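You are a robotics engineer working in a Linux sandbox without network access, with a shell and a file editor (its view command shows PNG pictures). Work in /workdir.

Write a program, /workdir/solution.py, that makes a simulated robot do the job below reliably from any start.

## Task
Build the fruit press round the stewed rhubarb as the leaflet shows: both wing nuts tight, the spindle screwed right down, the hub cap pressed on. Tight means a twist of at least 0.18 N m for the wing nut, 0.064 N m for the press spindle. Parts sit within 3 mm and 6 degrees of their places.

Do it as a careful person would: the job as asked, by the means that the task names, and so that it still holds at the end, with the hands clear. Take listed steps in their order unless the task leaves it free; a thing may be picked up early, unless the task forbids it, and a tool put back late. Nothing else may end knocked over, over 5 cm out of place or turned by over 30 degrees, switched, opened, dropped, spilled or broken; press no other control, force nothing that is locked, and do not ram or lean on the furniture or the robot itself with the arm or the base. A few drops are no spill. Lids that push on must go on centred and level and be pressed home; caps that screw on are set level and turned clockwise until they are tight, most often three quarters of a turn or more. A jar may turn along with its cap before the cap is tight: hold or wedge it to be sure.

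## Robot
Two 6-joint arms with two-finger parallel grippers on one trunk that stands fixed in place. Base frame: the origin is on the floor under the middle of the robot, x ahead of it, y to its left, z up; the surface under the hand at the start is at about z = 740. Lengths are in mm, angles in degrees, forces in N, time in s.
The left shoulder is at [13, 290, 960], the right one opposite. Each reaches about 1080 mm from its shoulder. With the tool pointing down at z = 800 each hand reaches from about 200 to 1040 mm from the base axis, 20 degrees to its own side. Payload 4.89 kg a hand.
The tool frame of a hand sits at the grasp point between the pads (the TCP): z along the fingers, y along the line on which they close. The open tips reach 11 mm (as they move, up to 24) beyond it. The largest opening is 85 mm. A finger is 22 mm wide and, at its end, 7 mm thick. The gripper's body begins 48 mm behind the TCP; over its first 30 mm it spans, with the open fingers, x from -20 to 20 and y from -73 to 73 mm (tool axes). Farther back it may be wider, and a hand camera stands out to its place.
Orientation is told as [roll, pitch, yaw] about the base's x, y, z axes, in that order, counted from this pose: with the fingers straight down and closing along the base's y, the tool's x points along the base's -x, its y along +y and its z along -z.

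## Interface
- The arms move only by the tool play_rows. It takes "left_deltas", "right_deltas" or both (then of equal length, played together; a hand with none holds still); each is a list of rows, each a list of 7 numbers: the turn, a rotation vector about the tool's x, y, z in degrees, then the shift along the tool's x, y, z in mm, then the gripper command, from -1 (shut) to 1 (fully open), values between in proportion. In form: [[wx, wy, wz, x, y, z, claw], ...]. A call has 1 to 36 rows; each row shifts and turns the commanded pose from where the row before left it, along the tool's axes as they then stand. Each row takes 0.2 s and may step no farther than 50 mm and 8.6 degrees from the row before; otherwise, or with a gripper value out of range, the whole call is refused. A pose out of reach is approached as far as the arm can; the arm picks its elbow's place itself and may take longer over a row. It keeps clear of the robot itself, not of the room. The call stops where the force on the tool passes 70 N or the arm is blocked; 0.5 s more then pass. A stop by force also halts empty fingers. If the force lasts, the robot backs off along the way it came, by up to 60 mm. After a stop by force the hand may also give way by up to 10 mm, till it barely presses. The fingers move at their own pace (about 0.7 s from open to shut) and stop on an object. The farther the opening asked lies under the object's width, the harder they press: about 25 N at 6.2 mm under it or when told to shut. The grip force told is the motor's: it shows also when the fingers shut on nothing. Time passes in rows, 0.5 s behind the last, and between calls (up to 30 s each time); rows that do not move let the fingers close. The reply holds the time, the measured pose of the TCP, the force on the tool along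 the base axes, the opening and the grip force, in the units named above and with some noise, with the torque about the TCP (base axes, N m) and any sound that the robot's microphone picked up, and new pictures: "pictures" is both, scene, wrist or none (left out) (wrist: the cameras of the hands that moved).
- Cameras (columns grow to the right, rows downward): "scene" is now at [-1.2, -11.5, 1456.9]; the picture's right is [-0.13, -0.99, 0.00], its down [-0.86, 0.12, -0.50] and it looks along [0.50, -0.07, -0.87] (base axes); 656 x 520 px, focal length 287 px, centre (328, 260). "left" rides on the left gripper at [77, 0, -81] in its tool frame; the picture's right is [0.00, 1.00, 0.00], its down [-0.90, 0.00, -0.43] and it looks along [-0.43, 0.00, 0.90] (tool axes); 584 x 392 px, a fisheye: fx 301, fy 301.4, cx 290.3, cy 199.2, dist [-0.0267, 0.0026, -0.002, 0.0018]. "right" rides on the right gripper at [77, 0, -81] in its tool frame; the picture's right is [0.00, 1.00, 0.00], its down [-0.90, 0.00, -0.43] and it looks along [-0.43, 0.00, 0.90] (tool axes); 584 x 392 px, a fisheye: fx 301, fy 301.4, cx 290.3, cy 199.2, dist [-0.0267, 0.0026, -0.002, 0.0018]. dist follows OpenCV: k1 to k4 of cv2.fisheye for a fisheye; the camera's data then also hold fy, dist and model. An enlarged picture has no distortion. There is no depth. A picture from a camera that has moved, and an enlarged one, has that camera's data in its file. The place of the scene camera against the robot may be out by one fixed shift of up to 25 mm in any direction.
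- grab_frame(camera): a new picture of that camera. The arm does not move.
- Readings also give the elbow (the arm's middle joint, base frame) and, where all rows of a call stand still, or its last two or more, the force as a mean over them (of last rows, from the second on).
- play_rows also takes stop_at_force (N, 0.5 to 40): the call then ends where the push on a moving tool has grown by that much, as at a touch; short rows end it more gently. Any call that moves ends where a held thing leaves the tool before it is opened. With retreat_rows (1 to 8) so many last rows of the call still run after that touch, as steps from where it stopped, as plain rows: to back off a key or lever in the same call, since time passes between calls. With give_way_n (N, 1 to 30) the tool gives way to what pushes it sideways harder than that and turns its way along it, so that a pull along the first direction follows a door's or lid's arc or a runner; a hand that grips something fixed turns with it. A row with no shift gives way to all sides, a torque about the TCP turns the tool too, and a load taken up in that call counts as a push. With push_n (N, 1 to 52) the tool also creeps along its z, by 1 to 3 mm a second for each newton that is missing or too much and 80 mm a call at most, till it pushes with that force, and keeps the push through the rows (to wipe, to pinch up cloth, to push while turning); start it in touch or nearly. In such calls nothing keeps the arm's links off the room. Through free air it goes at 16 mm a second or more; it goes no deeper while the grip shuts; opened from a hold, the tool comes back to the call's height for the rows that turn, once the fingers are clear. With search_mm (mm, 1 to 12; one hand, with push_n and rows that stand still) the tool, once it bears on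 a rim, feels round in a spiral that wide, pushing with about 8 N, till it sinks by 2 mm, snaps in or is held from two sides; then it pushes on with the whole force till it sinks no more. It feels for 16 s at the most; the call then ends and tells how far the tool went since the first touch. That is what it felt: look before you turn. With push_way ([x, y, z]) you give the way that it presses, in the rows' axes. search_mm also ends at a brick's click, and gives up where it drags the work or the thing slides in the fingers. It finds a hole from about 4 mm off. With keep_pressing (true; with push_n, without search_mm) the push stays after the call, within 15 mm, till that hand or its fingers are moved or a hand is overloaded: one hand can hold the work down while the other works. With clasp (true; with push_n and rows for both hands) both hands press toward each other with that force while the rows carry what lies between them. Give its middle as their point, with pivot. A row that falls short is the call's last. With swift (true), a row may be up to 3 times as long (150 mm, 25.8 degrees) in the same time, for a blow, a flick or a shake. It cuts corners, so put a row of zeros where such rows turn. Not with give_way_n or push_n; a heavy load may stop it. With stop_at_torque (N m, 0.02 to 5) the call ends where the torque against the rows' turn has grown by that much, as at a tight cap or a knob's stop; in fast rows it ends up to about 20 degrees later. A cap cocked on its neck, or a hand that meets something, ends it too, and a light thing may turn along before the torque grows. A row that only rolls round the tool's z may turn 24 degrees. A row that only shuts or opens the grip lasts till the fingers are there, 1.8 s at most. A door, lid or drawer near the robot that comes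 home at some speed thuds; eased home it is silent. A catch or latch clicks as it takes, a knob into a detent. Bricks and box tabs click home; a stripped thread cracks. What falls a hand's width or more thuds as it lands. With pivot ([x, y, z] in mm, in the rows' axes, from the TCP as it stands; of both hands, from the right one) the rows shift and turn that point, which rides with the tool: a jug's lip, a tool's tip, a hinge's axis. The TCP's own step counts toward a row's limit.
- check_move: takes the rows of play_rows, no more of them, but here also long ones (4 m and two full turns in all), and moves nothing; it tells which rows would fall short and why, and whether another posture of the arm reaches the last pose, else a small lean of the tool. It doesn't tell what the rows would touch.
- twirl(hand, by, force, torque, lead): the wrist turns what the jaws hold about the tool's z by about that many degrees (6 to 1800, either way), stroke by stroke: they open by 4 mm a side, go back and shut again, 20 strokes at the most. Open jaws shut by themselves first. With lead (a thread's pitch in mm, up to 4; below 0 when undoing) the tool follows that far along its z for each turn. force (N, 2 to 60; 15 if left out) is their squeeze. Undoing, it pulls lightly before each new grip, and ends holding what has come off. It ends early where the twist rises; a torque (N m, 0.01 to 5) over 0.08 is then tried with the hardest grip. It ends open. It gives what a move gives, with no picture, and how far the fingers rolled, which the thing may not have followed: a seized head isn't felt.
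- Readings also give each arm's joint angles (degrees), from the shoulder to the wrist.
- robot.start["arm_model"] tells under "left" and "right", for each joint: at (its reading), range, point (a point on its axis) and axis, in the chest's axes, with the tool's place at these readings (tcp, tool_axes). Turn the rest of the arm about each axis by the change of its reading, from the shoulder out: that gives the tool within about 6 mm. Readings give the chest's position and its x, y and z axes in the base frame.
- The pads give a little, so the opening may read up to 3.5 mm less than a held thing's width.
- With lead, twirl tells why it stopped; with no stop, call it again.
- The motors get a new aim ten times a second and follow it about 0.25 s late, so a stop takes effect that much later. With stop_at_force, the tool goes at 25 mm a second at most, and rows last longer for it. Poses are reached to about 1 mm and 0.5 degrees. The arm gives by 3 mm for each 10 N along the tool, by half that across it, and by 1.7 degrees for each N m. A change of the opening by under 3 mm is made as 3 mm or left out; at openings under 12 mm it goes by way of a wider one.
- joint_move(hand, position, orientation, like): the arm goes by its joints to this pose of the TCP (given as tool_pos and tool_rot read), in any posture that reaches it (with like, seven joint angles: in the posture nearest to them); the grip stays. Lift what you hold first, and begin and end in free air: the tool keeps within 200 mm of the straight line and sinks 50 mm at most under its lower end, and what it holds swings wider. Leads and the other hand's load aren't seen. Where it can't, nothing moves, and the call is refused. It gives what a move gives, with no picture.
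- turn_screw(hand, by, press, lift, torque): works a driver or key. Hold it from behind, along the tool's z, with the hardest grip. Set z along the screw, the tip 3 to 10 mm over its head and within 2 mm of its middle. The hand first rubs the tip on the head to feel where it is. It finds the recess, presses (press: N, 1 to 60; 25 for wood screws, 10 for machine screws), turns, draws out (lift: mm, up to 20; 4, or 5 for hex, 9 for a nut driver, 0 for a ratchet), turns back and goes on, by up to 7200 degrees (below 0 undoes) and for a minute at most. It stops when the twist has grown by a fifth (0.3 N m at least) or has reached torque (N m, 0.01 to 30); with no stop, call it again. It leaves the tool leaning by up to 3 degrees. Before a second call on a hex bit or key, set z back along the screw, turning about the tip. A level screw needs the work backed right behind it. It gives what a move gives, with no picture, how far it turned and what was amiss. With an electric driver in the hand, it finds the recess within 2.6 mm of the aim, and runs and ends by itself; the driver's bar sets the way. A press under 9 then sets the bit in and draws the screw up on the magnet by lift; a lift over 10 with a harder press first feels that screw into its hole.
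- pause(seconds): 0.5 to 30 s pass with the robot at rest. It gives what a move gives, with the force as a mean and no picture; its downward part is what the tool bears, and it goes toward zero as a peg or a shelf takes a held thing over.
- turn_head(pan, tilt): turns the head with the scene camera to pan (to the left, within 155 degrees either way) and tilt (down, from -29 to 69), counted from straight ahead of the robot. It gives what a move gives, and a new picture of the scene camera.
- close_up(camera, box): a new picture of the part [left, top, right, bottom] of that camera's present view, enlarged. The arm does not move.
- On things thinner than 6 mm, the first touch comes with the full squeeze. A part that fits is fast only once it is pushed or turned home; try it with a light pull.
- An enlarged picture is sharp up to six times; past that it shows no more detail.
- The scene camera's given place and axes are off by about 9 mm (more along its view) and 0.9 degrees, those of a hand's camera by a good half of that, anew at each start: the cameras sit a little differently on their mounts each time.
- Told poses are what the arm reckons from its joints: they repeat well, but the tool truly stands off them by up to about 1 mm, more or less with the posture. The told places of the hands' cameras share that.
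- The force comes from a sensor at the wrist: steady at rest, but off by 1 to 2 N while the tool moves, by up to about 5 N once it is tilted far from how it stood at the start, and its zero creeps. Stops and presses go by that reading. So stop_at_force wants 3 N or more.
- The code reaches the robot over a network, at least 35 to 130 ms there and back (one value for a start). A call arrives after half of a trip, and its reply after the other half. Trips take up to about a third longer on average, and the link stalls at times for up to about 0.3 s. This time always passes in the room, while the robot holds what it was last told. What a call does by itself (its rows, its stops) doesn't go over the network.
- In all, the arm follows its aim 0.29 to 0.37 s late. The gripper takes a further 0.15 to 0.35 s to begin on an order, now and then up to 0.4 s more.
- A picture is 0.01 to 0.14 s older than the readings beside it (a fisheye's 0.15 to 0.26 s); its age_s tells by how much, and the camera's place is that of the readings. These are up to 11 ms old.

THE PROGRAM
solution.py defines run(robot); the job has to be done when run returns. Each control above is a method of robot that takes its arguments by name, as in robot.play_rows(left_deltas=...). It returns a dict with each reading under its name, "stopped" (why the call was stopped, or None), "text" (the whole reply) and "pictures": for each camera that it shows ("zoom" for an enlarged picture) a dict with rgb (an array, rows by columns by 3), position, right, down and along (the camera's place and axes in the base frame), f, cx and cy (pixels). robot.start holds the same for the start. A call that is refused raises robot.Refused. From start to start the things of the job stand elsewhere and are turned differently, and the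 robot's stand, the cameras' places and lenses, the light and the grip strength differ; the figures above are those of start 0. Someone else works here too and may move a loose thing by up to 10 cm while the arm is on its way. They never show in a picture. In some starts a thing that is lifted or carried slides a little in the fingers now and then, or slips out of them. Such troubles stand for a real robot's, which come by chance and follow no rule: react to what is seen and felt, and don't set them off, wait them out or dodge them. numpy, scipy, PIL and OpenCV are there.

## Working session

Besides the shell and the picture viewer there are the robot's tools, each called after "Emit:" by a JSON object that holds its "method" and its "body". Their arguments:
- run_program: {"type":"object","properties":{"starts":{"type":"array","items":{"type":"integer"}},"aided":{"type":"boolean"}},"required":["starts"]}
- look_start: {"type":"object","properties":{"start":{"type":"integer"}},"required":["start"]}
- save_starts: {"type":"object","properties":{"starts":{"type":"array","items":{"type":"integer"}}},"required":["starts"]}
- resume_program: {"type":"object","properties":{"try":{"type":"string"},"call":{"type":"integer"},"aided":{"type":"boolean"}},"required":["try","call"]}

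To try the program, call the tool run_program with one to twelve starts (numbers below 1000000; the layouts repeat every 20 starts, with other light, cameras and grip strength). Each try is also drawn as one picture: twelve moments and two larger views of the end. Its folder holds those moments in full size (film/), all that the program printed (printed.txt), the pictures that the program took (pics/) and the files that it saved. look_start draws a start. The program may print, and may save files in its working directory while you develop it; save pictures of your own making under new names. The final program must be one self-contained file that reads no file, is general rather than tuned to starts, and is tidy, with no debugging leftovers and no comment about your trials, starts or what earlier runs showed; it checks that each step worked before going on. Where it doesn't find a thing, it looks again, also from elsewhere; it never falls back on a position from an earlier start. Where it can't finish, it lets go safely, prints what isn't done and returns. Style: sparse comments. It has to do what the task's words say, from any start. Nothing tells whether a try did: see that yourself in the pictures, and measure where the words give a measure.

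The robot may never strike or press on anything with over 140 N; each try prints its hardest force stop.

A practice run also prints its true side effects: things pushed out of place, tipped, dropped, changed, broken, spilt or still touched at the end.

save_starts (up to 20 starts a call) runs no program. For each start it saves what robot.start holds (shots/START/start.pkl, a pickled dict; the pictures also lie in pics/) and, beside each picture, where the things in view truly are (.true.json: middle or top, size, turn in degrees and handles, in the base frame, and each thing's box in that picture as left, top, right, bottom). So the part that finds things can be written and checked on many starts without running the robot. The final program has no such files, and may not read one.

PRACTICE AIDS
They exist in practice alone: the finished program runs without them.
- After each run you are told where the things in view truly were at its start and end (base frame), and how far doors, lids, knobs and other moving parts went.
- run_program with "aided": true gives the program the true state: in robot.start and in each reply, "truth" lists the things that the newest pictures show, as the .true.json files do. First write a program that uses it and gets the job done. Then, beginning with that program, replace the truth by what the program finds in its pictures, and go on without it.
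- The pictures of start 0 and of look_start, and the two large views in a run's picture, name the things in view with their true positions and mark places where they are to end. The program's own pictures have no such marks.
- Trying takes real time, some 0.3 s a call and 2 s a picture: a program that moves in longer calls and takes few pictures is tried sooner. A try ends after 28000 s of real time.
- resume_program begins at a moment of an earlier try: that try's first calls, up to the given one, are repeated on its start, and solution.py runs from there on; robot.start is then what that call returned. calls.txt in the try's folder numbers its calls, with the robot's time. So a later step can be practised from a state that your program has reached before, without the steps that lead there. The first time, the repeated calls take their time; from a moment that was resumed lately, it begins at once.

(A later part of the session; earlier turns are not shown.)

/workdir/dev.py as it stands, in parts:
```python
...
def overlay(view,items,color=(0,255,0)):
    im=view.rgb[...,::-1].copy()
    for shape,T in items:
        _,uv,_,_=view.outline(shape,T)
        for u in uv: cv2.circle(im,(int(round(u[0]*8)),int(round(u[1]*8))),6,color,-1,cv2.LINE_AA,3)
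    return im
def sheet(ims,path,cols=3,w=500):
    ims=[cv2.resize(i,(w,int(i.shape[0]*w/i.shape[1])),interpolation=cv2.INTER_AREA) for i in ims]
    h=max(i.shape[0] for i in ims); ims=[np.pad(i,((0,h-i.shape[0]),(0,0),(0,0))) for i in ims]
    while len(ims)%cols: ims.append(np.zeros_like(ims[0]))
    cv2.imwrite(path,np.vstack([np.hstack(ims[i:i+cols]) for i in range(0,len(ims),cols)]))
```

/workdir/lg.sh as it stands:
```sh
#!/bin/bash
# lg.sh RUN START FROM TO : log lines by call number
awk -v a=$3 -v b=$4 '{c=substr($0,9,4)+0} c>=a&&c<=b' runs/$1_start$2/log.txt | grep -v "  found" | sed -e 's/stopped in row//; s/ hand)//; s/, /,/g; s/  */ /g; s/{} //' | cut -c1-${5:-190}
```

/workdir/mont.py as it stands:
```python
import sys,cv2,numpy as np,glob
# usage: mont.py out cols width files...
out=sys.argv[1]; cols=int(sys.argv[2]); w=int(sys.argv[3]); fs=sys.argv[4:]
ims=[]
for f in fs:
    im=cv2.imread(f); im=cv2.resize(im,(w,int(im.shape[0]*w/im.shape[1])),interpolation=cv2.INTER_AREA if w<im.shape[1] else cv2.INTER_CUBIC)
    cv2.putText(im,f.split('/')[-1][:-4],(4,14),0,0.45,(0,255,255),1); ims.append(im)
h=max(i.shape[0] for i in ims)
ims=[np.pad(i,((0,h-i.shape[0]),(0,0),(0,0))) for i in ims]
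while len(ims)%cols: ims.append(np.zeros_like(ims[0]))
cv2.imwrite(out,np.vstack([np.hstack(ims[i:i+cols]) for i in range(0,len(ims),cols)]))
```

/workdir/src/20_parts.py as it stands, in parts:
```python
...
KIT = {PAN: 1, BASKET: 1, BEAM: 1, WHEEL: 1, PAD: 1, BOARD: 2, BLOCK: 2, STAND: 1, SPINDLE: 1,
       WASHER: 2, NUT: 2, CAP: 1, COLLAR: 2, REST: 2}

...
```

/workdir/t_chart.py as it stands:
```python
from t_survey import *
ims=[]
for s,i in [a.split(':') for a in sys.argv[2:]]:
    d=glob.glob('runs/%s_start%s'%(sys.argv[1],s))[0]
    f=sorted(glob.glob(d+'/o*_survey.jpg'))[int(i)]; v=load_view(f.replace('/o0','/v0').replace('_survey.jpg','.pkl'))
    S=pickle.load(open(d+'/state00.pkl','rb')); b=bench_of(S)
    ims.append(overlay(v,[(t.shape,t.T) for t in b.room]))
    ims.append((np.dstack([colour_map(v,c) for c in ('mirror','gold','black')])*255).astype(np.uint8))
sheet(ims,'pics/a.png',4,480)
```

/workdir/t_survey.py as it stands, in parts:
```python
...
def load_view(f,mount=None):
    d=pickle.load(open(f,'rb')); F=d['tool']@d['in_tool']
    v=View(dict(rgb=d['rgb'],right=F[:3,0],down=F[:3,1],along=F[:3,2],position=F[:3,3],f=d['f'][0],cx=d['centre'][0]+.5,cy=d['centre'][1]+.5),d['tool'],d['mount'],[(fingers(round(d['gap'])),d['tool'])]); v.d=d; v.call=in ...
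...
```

```bash
cd /workdir && ./lg.sh 016 55 258 286 | grep -v "^ *[0-9.]* [0-9]* - "; ./lg.sh 016 56 268 276 260;  ./lg.sh 016 54 260 272
```

```text
 450.2 259 . r 17 [515.1,-205.3,838.3] [0.0,25.1,-45.0] F [-1.8,1.5,-0.1] T [-0.24,-0.2,0.04] gap 85.2 0.1 
 455.0 262 . r 19 [498.0,-168.3,844.6] [0.2,-9.7,-120.0] F [-0.7,0.3,-0.5] T [-0.04,-0.1,0.01] gap 85.2 0.2 
 455.0 263 inspect spacer collar 0.99 [ 490. -181.1 748.7] tilt 0.4 yaw -0.0 moved 1.9 0.8 miss 288.5 -128.3 0.5
 455.0 263 plan right pinch [ 0. 0. 12.] facing 90 lean 0 depth 7 [ 489.9 -181.3 777.9] tilt 179.6 yaw 180.0
 462.8 265 . r 26 [490.3,-181.3,805.4] [0.2,-0.5,0.0] F [0.1,0.2,0.3] T [-0.04,0.03,0.0] gap 32.0 0.1 
 462.8 266 last look 0.93 [ 490.9 -181. 748.7] tilt 0.4 yaw 0.0 moved 0.9 0.1
 464.4 267 . r 4 [490.3,-181.1,790.3] [0.2,0.0,0.0] F [0.0,-0.2,0.1] T [0.01,0.01,0.02] gap 32.0 0.1 
 465.8 268 . r 4 {'stop_at_force': 3.5} [490.5,-181.3,786.3] [0.3,0.0,0.0] F [-0.4,-0.8,0.9] T [0.11,-0.02,0.01] gap 32.0 0.0 STOP 4 (right: the force on the tool changed by as much as was a
 467.3 269 . r 4 [490.4,-181.1,810.8] [0.2,0.0,0.0] F [0.1,-0.4,-1.0] T [0.05,0.04,0.01] gap 32.0 0.2 
 467.3 269 TROUBLE in pick : the fingers did not get round the spacer collar
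 471.4 271 . r 16 [508.2,-210.8,835.5] [-0.1,25.4,-59.9] F [-0.7,1.3,-0.6] T [-0.21,-0.06,0.04] gap 84.8 0.0 
 475.2 274 . r 14 [491.3,-166.3,842.4] [0.0,-9.4,-90.3] F [-0.2,-0.3,-0.1] T [0.04,-0.03,-0.02] gap 84.8 0.1 
 475.2 275 inspect spacer collar 0.97 [ 490. -180.9 749.5] tilt 0.4 yaw 0.0 moved 1.2 0.2 miss 288.3 -127.5 0.5
 475.2 275 plan right pinch [ 0. 0. 12.] facing 90 lean 0 depth 7 [ 490. -181.1 778.7] tilt 179.6 yaw -180.0
 482.3 277 . r 22 [490.4,-181.0,805.9] [0.4,0.0,0.0] F [-0.1,0.0,0.2] T [-0.01,0.0,0.0] gap 31.6 0.1 
 482.3 278 last look 0.94 [ 490.3 -181. 749.5] tilt 0.4 yaw 0.0 moved 0.3 0.1
 483.9 279 . r 4 [490.2,-180.9,791.0] [0.4,0.1,0.0] F [-0.1,0.0,0.2] T [-0.01,0.0,0.0] gap 31.6 0.0 
 485.1 280 . r 4 {'stop_at_force': 3.5} [490.2,-182.1,786.3] [0.4,0.1,0.0] F [-0.9,-1.0,2.4] T [0.12,0.1,0.05] gap 31.6 0.0 STOP 4 (right: the force on the tool passed its limit at 70 N (the
 485.1 280 TROUBLE in pick : 4 (right: the force on the tool passed its limit at 70 N (the readings are from after the stop); the commanded pose is now the measured one
 488.5 282 . r 12 [524.3,-180.9,836.4] [-0.2,25.3,0.0] F [-2.6,1.9,0.5] T [-0.28,-0.37,0.13] gap 85.2 0.1 
 491.9 285 . r 12 [475.4,-180.7,842.8] [0.0,-9.5,0.0] F [0.7,-0.7,-0.8] T [0.12,0.08,-0.02] gap 85.2 0.1 
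 491.9 286 inspect spacer collar 0.94 [ 490.1 -181.2 749.7] tilt 0.3 yaw 0.0 moved 0.3 0.5 miss 288.6 -127.3 0.3
 491.9 286 plan right pinch [ 0. 0. 12.] facing 90 lean 0 depth 7 [ 490.3 -181.2 778.9] tilt 179.7 yaw -180.0
 445.7 269 . r 24 [268.8,-462.2,847.8] [0.0,25.5,-15.1] F [1.4,1.2,0.0] T [-0.21,0.18,0.13] gap 84.6 0.1 
 452.7 272 . r 30 [258.4,-453.7,851.5] [0.2,-9.9,179.8] F [1.6,0.8,0.0] T [-0.16,0.22,0.0] gap 84.6 0.1 
 452.7 273 inspect pressure pad 0.90 [ 236.2 -453.6 748.7] tilt 2.7 yaw -0.0 moved 2.0 1.8 miss 407.0 -124.9 2.8
 452.7 273 - pick right
 452.7 273 plan left pinch [0. 0. 7.] facing 0 lean 0 depth 1.5 [ 235. -453.8 773.7] tilt 177.3 yaw 90.0
 458.9 275 . r 26 [379.8,-699.4,1100.9] [-0.3,0.0,-45.0] F [1.1,0.1,-0.4] T [-0.04,0.14,-0.02] gap 84.6 0.0 
 458.9 275 plan left pinch [0. 0. 7.] facing 15 lean 0 depth 1.5 [ 235. -453.8 773.7] tilt 177.3 yaw 105.0
 458.9 275 plan left pinch [0. 0. 7.] facing 345 lean 0 depth 1.5 [ 235. -453.8 773.7] tilt 177.3 yaw 75.0
 458.9 275 plan left pinch [0. 0. 7.] facing 30 lean 0 depth 1.5 [ 235. -453.8 773.7] tilt 177.3 yaw 120.0
 458.9 275 plan left pinch [0. 0. 7.] facing 45 lean 0 depth 1.5 [ 235. -453.8 773.7] tilt 177.3 yaw 134.9
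 458.9 275 plan left pinch [0. 0. 7.] facing 60 lean 0 depth 1.5 [ 235. -453.8 773.7] tilt 177.3 yaw 149.9
 458.9 275 plan left pinch [0. 0. 7.] facing 240 lean 0 depth 1.5 [ 235. -453.8 773.7] tilt 177.3 yaw -30.1
 458.9 275 plan left pinch [0. 0. 7.] facing 225 lean 0 depth 1.5 [ 235. -453.8 773.7] tilt 177.3 yaw -45.1
 458.9 275 plan left pinch [0. 0. 7.] facing 210 lean 0 depth 1.5 [ 235. -453.8 773.7] tilt 177.3 yaw -60.0
 458.9 275 plan left pinch [0. 0. 7.] facing 165 lean 0 depth 1.5 [ 235. -453.8 773.7] tilt 177.3 yaw -105.0
 458.9 275 plan left pinch [0. 0. 7.] facing 180 lean 0 depth 1.5 [ 235. -453.8 773.7] tilt 177.3 yaw -90.0
 458.9 275 plan left pinch [0. 0. 7.] facing 0 lean 0 depth 1.5 [ 235. -453.8 773.7] tilt 177.3 yaw 90.0
 458.9 275 TROUBLE in pick : there is no way to grip the pressure pad
 458.9 275 - recover left
 458.9 275 - locate left
 452.6 261 . r 24 [237.4,-658.8,832.6] [0.3,-9.4,-164.9] F [0.8,-1.0,-0.5] T [0.12,0.09,-0.08] gap 85.2 0.0 
 452.6 262 inspect spacer collar 0.35 [ 263.5 -698.4 736.5] tilt 3.6 yaw 0.1 moved 66.0 101.6 miss 699.2 -138.7 3.6
 452.6 262 - pick right
 452.6 262 plan right pinch [ 0. 0. 12.] facing 285 lean 0 depth 7 [ 263.2 -696.6 765.7] tilt 176.4 yaw 15.0
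 457.1 264 . r 11 [260.8,-694.6,793.0] [3.6,-0.1,-165.1] F [-0.3,-0.5,-0.5] T [0.06,-0.07,0.0] gap 31.6 0.0 
 457.1 265 last look 0.24 [ 263.5 -698.4 736.5] tilt 3.6 yaw 0.1 moved 0.0 0.0
 457.1 265 TROUBLE in pick : the spacer collar has moved
 457.1 265 - recover right
 457.1 265 - locate right
 460.2 267 . r 11 [228.3,-706.4,823.7] [0.0,25.5,-165.2] F [-0.8,-0.4,-0.8] T [0.13,-0.12,0.05] gap 84.8 0.1 
 464.1 270 . r 15 [269.2,-684.8,830.2] [0.3,-9.6,-120.5] F [-0.6,-0.5,-0.5] T [0.05,-0.12,-0.03] gap 84.8 0.0 
 464.1 271 inspect spacer collar 0.11 [ 263.6 -698.9 738.4] tilt 5.7 yaw 0.0 moved 1.9 2.2 miss 699.1 -136.9 5.7
 464.1 271 SURVEY
```

```bash
cd /workdir && ls runs/016_start55/film | head -20; python3 mont.py pics/a.png 4 480 runs/016_start55/o0266* runs/016_start55/o0260* runs/016_start55/film/*09* runs/016_start55/film/*10* runs/016_start54/o004[0369]_survey.jpg
```

```text
00_0s.png
01_29s.png
02_52s.png
03_85s.png
04_141s.png
05_175s.png
06_224s.png
07_268s.png
08_343s.png
09_431s.png
10_509s.png
11_626s.png[ WARN:0@0.028] global loadsave.cpp:275 findDecoder imread_('runs/016_start54/o004[0369]_survey.jpg'): can't open/read file: check file path/integrity
Traceback (most recent call last):
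  File "/workdir/mont.py", line 6, in <module>
    im=cv2.imread(f); im=cv2.resize(im,(w,int(im.shape[0]*w/im.shape[1])),interpolation=cv2.INTER_AREA if w<im.shape[1] else cv2.INTER_CUBIC)
                                              ^^^^^^^^
AttributeError: 'NoneType' object has no attribute 'shape'
```

View /workdir/pics/a.png

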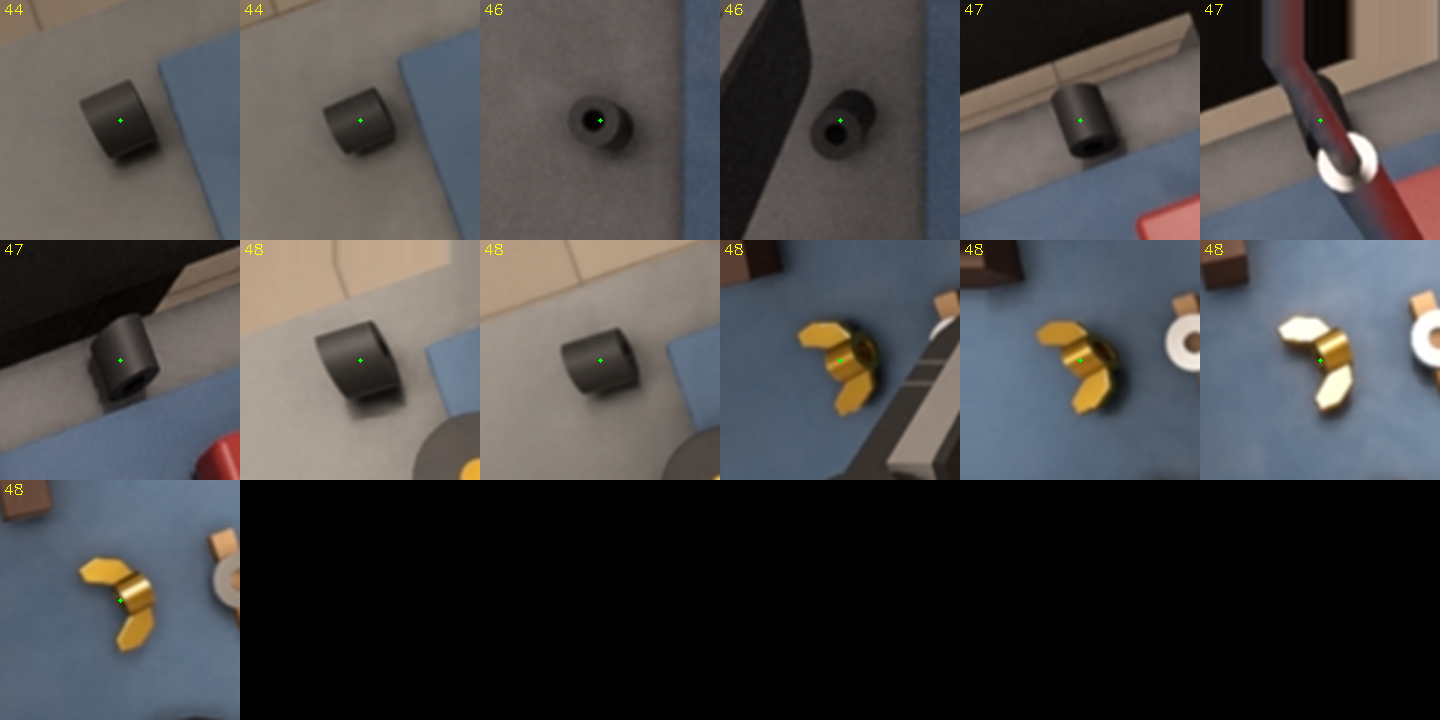

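```bash
cd /workdir && python3 mont.py pics/a.png 4 480 runs/016_start55/o0266* runs/016_start55/o0260* runs/016_start55/film/10* runs/016_start55/film/11* $(ls runs/016_start54/o*_survey.jpg | head -4)
```

```text
(no output)
```

View /workdir/pics/a.png

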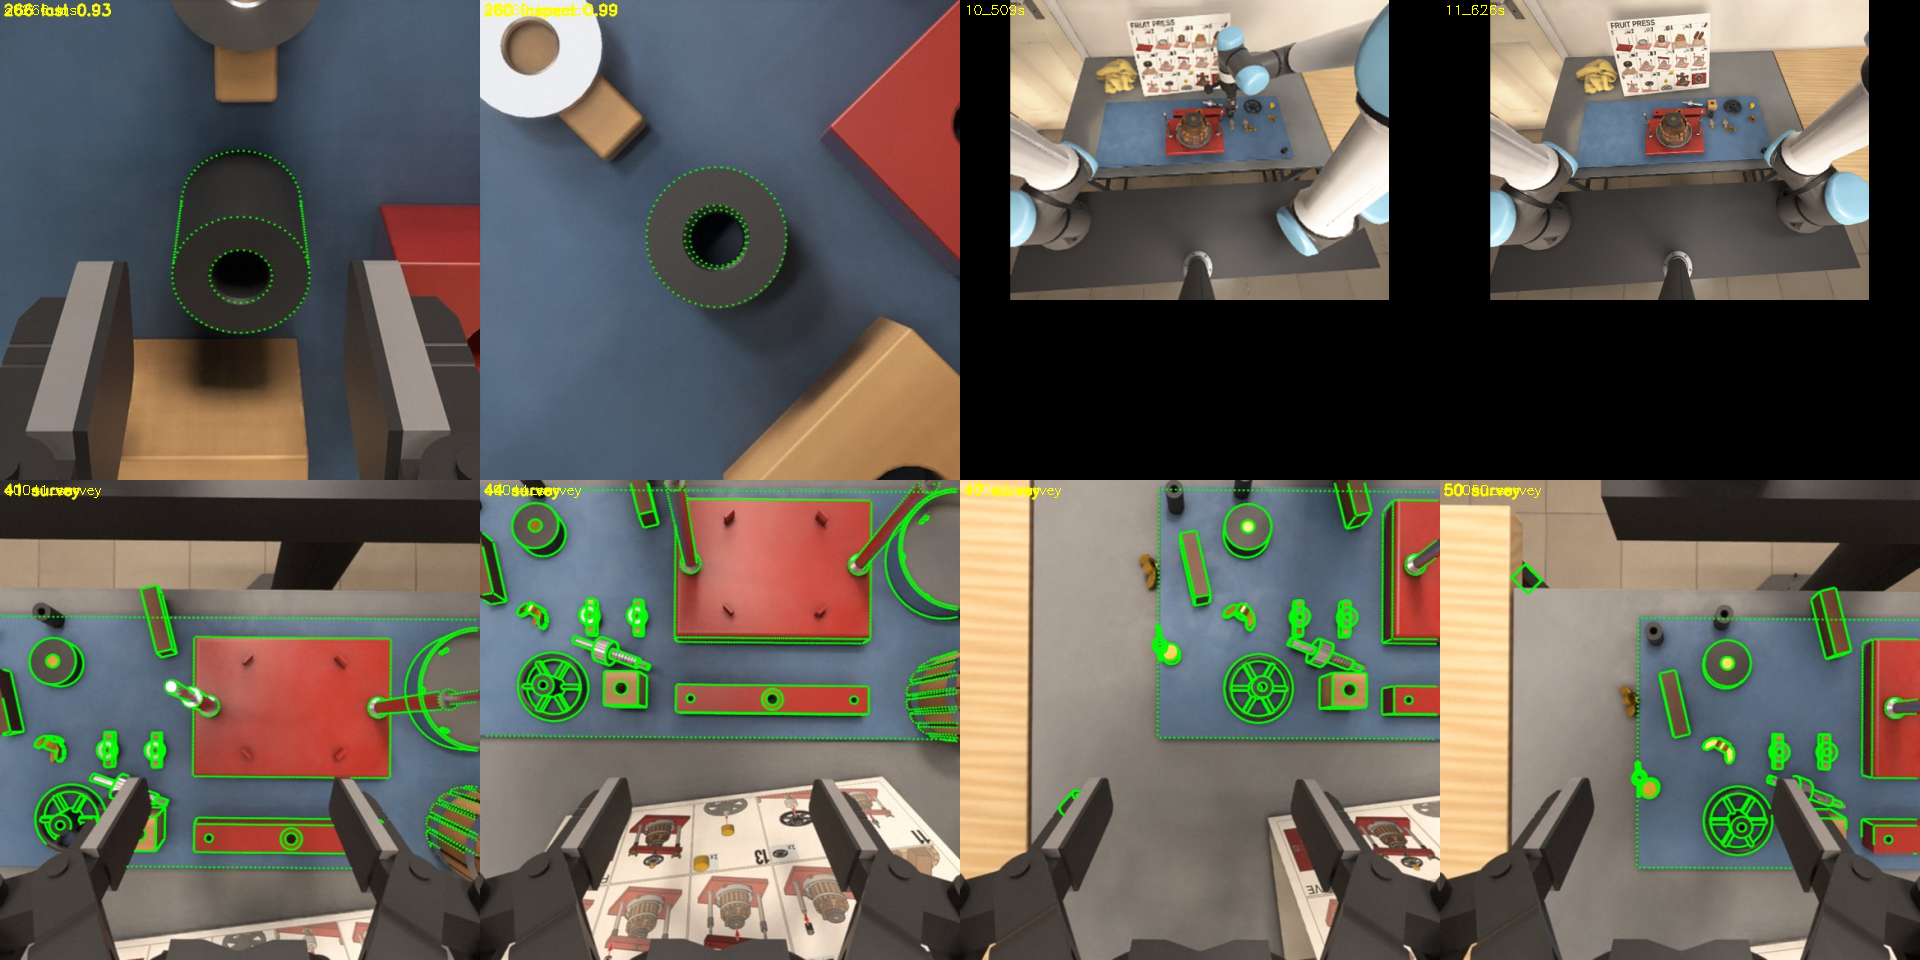

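```bash
cd /workdir && export OMP_NUM_THREADS=1 && sed -i 's/WASHER: 2, NUT: 2, CAP: 1, COLLAR: 2/WASHER: 2, CAP: 1, NUT: 2, COLLAR: 2/' src/20_parts.py && (python3 t_survey.py '016_start54' collar nut > /tmp/a.txt &  python3 t_survey.py '016_start51' collar > /tmp/b.txt; wait); cat /tmp/a.txt /tmp/b.txt; python3 t_chart.py 016 54:2 54:3 51:2 51:3; python3 t_hsv.py '016_*' | tail -11
```

```text
    wing nut [('0.54', [441.0, -413.0, 754.0], 94, 3), ('0.48', [441.0, -413.0, 752.0], 91, 5), ('0.45', [380.0, -531.0, 749.0], 128, 2), ('0.44', [380.0, -531.0, 749.0], 129, 2), ('0.39', [441.0, -413.0, 754.0], 94, 3), ('0.36', [440.0, -413.0, 752.0], 124, 5), ('0.35', [442.0, -414.0, 757.0], 88, 0)]
    spacer collar [('0.49', [225.0, -663.0, 751.0], 90, 181), ('0.48', [684.0, -625.0, 752.0], 90, 405), ('0.44', [224.0, 138.0, 752.0], 90, 554), ('0.41', [277.0, -412.0, 761.0], 2, 1), ('0.40', [299.0, -497.0, 762.0], 2, 1), ('0.40', [277.0, -412.0, 761.0], 2, 1), ('0.39', [681.0, -623.0, 751.0], 5, 402)]
54 ['spacer collar off 181 at [ 225. -663.  751.]', 'spacer collar off 405 at [ 684. -625.  752.]'] ['beam 0.64/0.40', 'spindle 0.41/0.34', 'collar 0.40/0.49'] 35s
    spacer collar [('0.50', [234.0, -386.0, 763.0], 2, 2), ('0.48', [234.0, -386.0, 763.0], 2, 2), ('0.47', [621.0, -535.0, 751.0], 90, 320), ('0.46', [328.0, -409.0, 763.0], 2, 2), ('0.41', [327.0, -409.0, 762.0], 2, 1), ('0.38', [236.0, -385.0, 766.0], 88, 5), ('0.37', [238.0, -387.0, 766.0], 88, 7)]
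51 ['spacer collar off 320 at [ 621. -535.  751.]'] ['spindle 0.42/0.28', 'cap 0.58/0.37', 'collar 0.46/0.47', 'rest 0.25/0.42'] 35s
cross beam 35 h [3. 3. 4. 5. 5.] s [0.47 0.51 0.64 0.75 0.76] v [147. 159. 173. 191. 204.]
hand wheel 36 h [ 8. 14. 17. 21. 22.] s [0.06 0.09 0.11 0.16 0.18] v [47. 53. 69. 84. 91.]
pressing block 61 h [17. 18. 19. 20. 20.] s [0.35 0.39 0.45 0.49 0.52] v [ 79.  97. 110. 129. 137.]
spindle stand 31 h [26. 27. 28. 29. 30.] s [0.44 0.47 0.52 0.54 0.54] v [137. 172. 189. 200. 203.]
washer 80 h [ 1. 13. 17. 22. 25.] s [0.05 0.07 0.1  0.16 0.19] v [112. 127. 196. 231. 247.]
spacer collar 47 h [ 5.  8. 14. 19. 23.] s [0.07 0.08 0.09 0.11 0.15] v [47. 63. 72. 80. 87.]
washer rest 80 h [26. 26. 27. 28. 29.] s [0.45 0.47 0.49 0.52 0.54] v [148. 162. 171. 188. 198.]
table 20 h [16. 17. 19. 20. 21.] s [0.06 0.08 0.1  0.13 0.17] v [ 94. 108. 117. 131. 141.]
pressure pad 27 h [ 9. 11. 15. 18. 20.] s [0.07 0.09 0.11 0.13 0.14] v [52. 65. 80. 85. 97.]
hub cap 20 h [34. 39. 40. 42. 44.] s [0.52 0.58 0.71 0.84 0.84] v [ 83. 107. 206. 222. 240.]
half-round board 40 h [27. 27. 28. 29. 29.] s [0.46 0.49 0.52 0.55 0.57] v [147. 158. 172. 186. 193.]
```

View /workdir/pics/a.png

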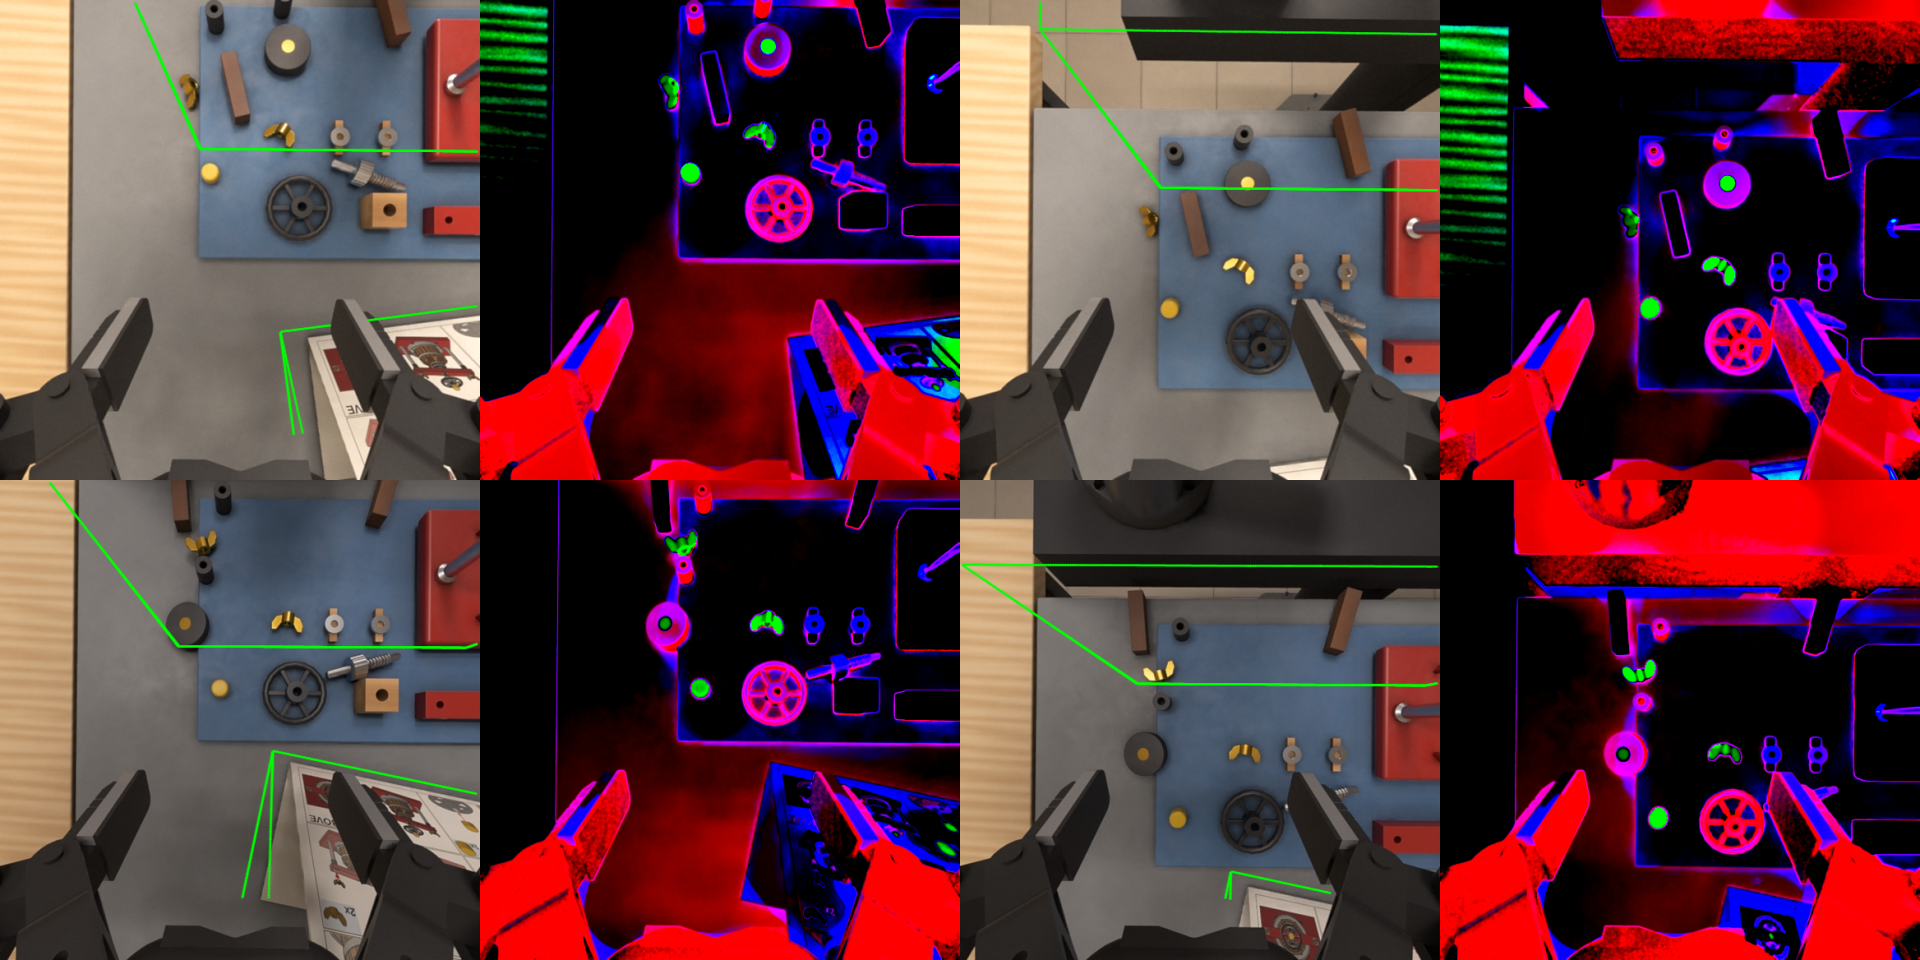

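```bash
cd /workdir && export OMP_NUM_THREADS=1 && cat > t_f.py <<'E'
from t_survey import *
ims=[]
for f in ['runs/016_start55/v0266.pkl','runs/016_start54/v0047.pkl','runs/016_start53/v0122.pkl']:
    v=load_view(f); sh,T=v.gripper[0]; v.gripper=[]; im=v.rgb[...,::-1].copy(); im=(255*(im/255.)**.6).astype(np.uint8)
    v.rgb=im[...,::-1]; o=overlay(v,[(sh,T)]); ims.append(o[250:])
sheet(ims,'pics/a.png',2,900)
E
python3 t_f.py
```

```text
(no output)
```

View /workdir/pics/a.png

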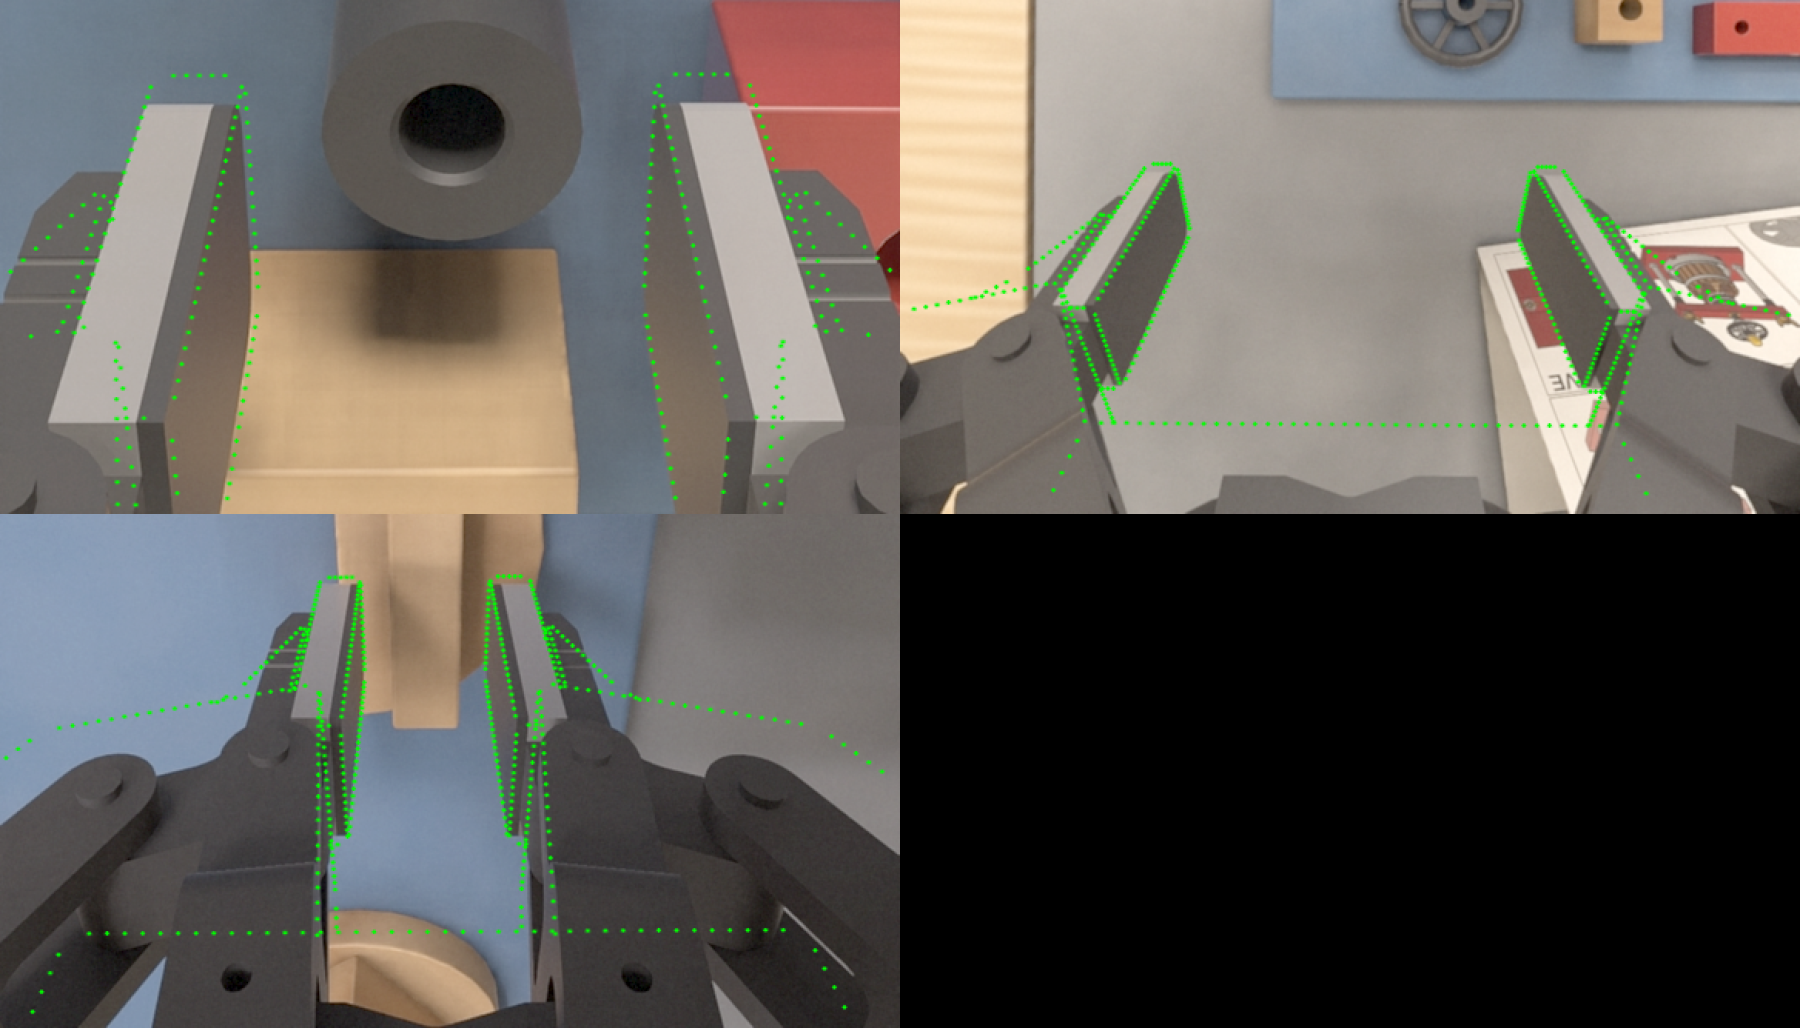

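```bash
cd /workdir && ls && wc -l src/*
```

```text
M0.pkl
build.py
d6.py
dev.py
ds.py
lg.sh
mock.py
mont.py
pics
runs
shots
solution.py
src
start0
states
t_body.py
t_body2.py
t_c.py
t_c2.py
t_cal.py
t_cap.py
t_chart.py
t_col.py
t_crop.py
t_d.py
t_det.py
t_env.py
t_f.py
t_hsv.py
t_log.py
t_n.py
t_plan.py
t_s.py
t_sc.py
t_shape.py
t_shape2.py
t_shape3.py
t_state.py
t_survey.py
t_truth.py
t_truth2.py
tune.py
x1.py
x2.py
x3.py
x4.py
x5.py
x6.py
  261 src/10_geometry.py
   89 src/15_arm.py
  164 src/20_parts.py
  201 src/30_vision.py
   89 src/35_detect.py
   28 src/36_scene.py
  111 src/40_bench.py
  200 src/50_arm.py
  161 src/55_plan.py
  417 src/60_job.py
  111 src/90_debug.py
   55 src/explib.py
   57 src/xarm.py
 1944 total
```

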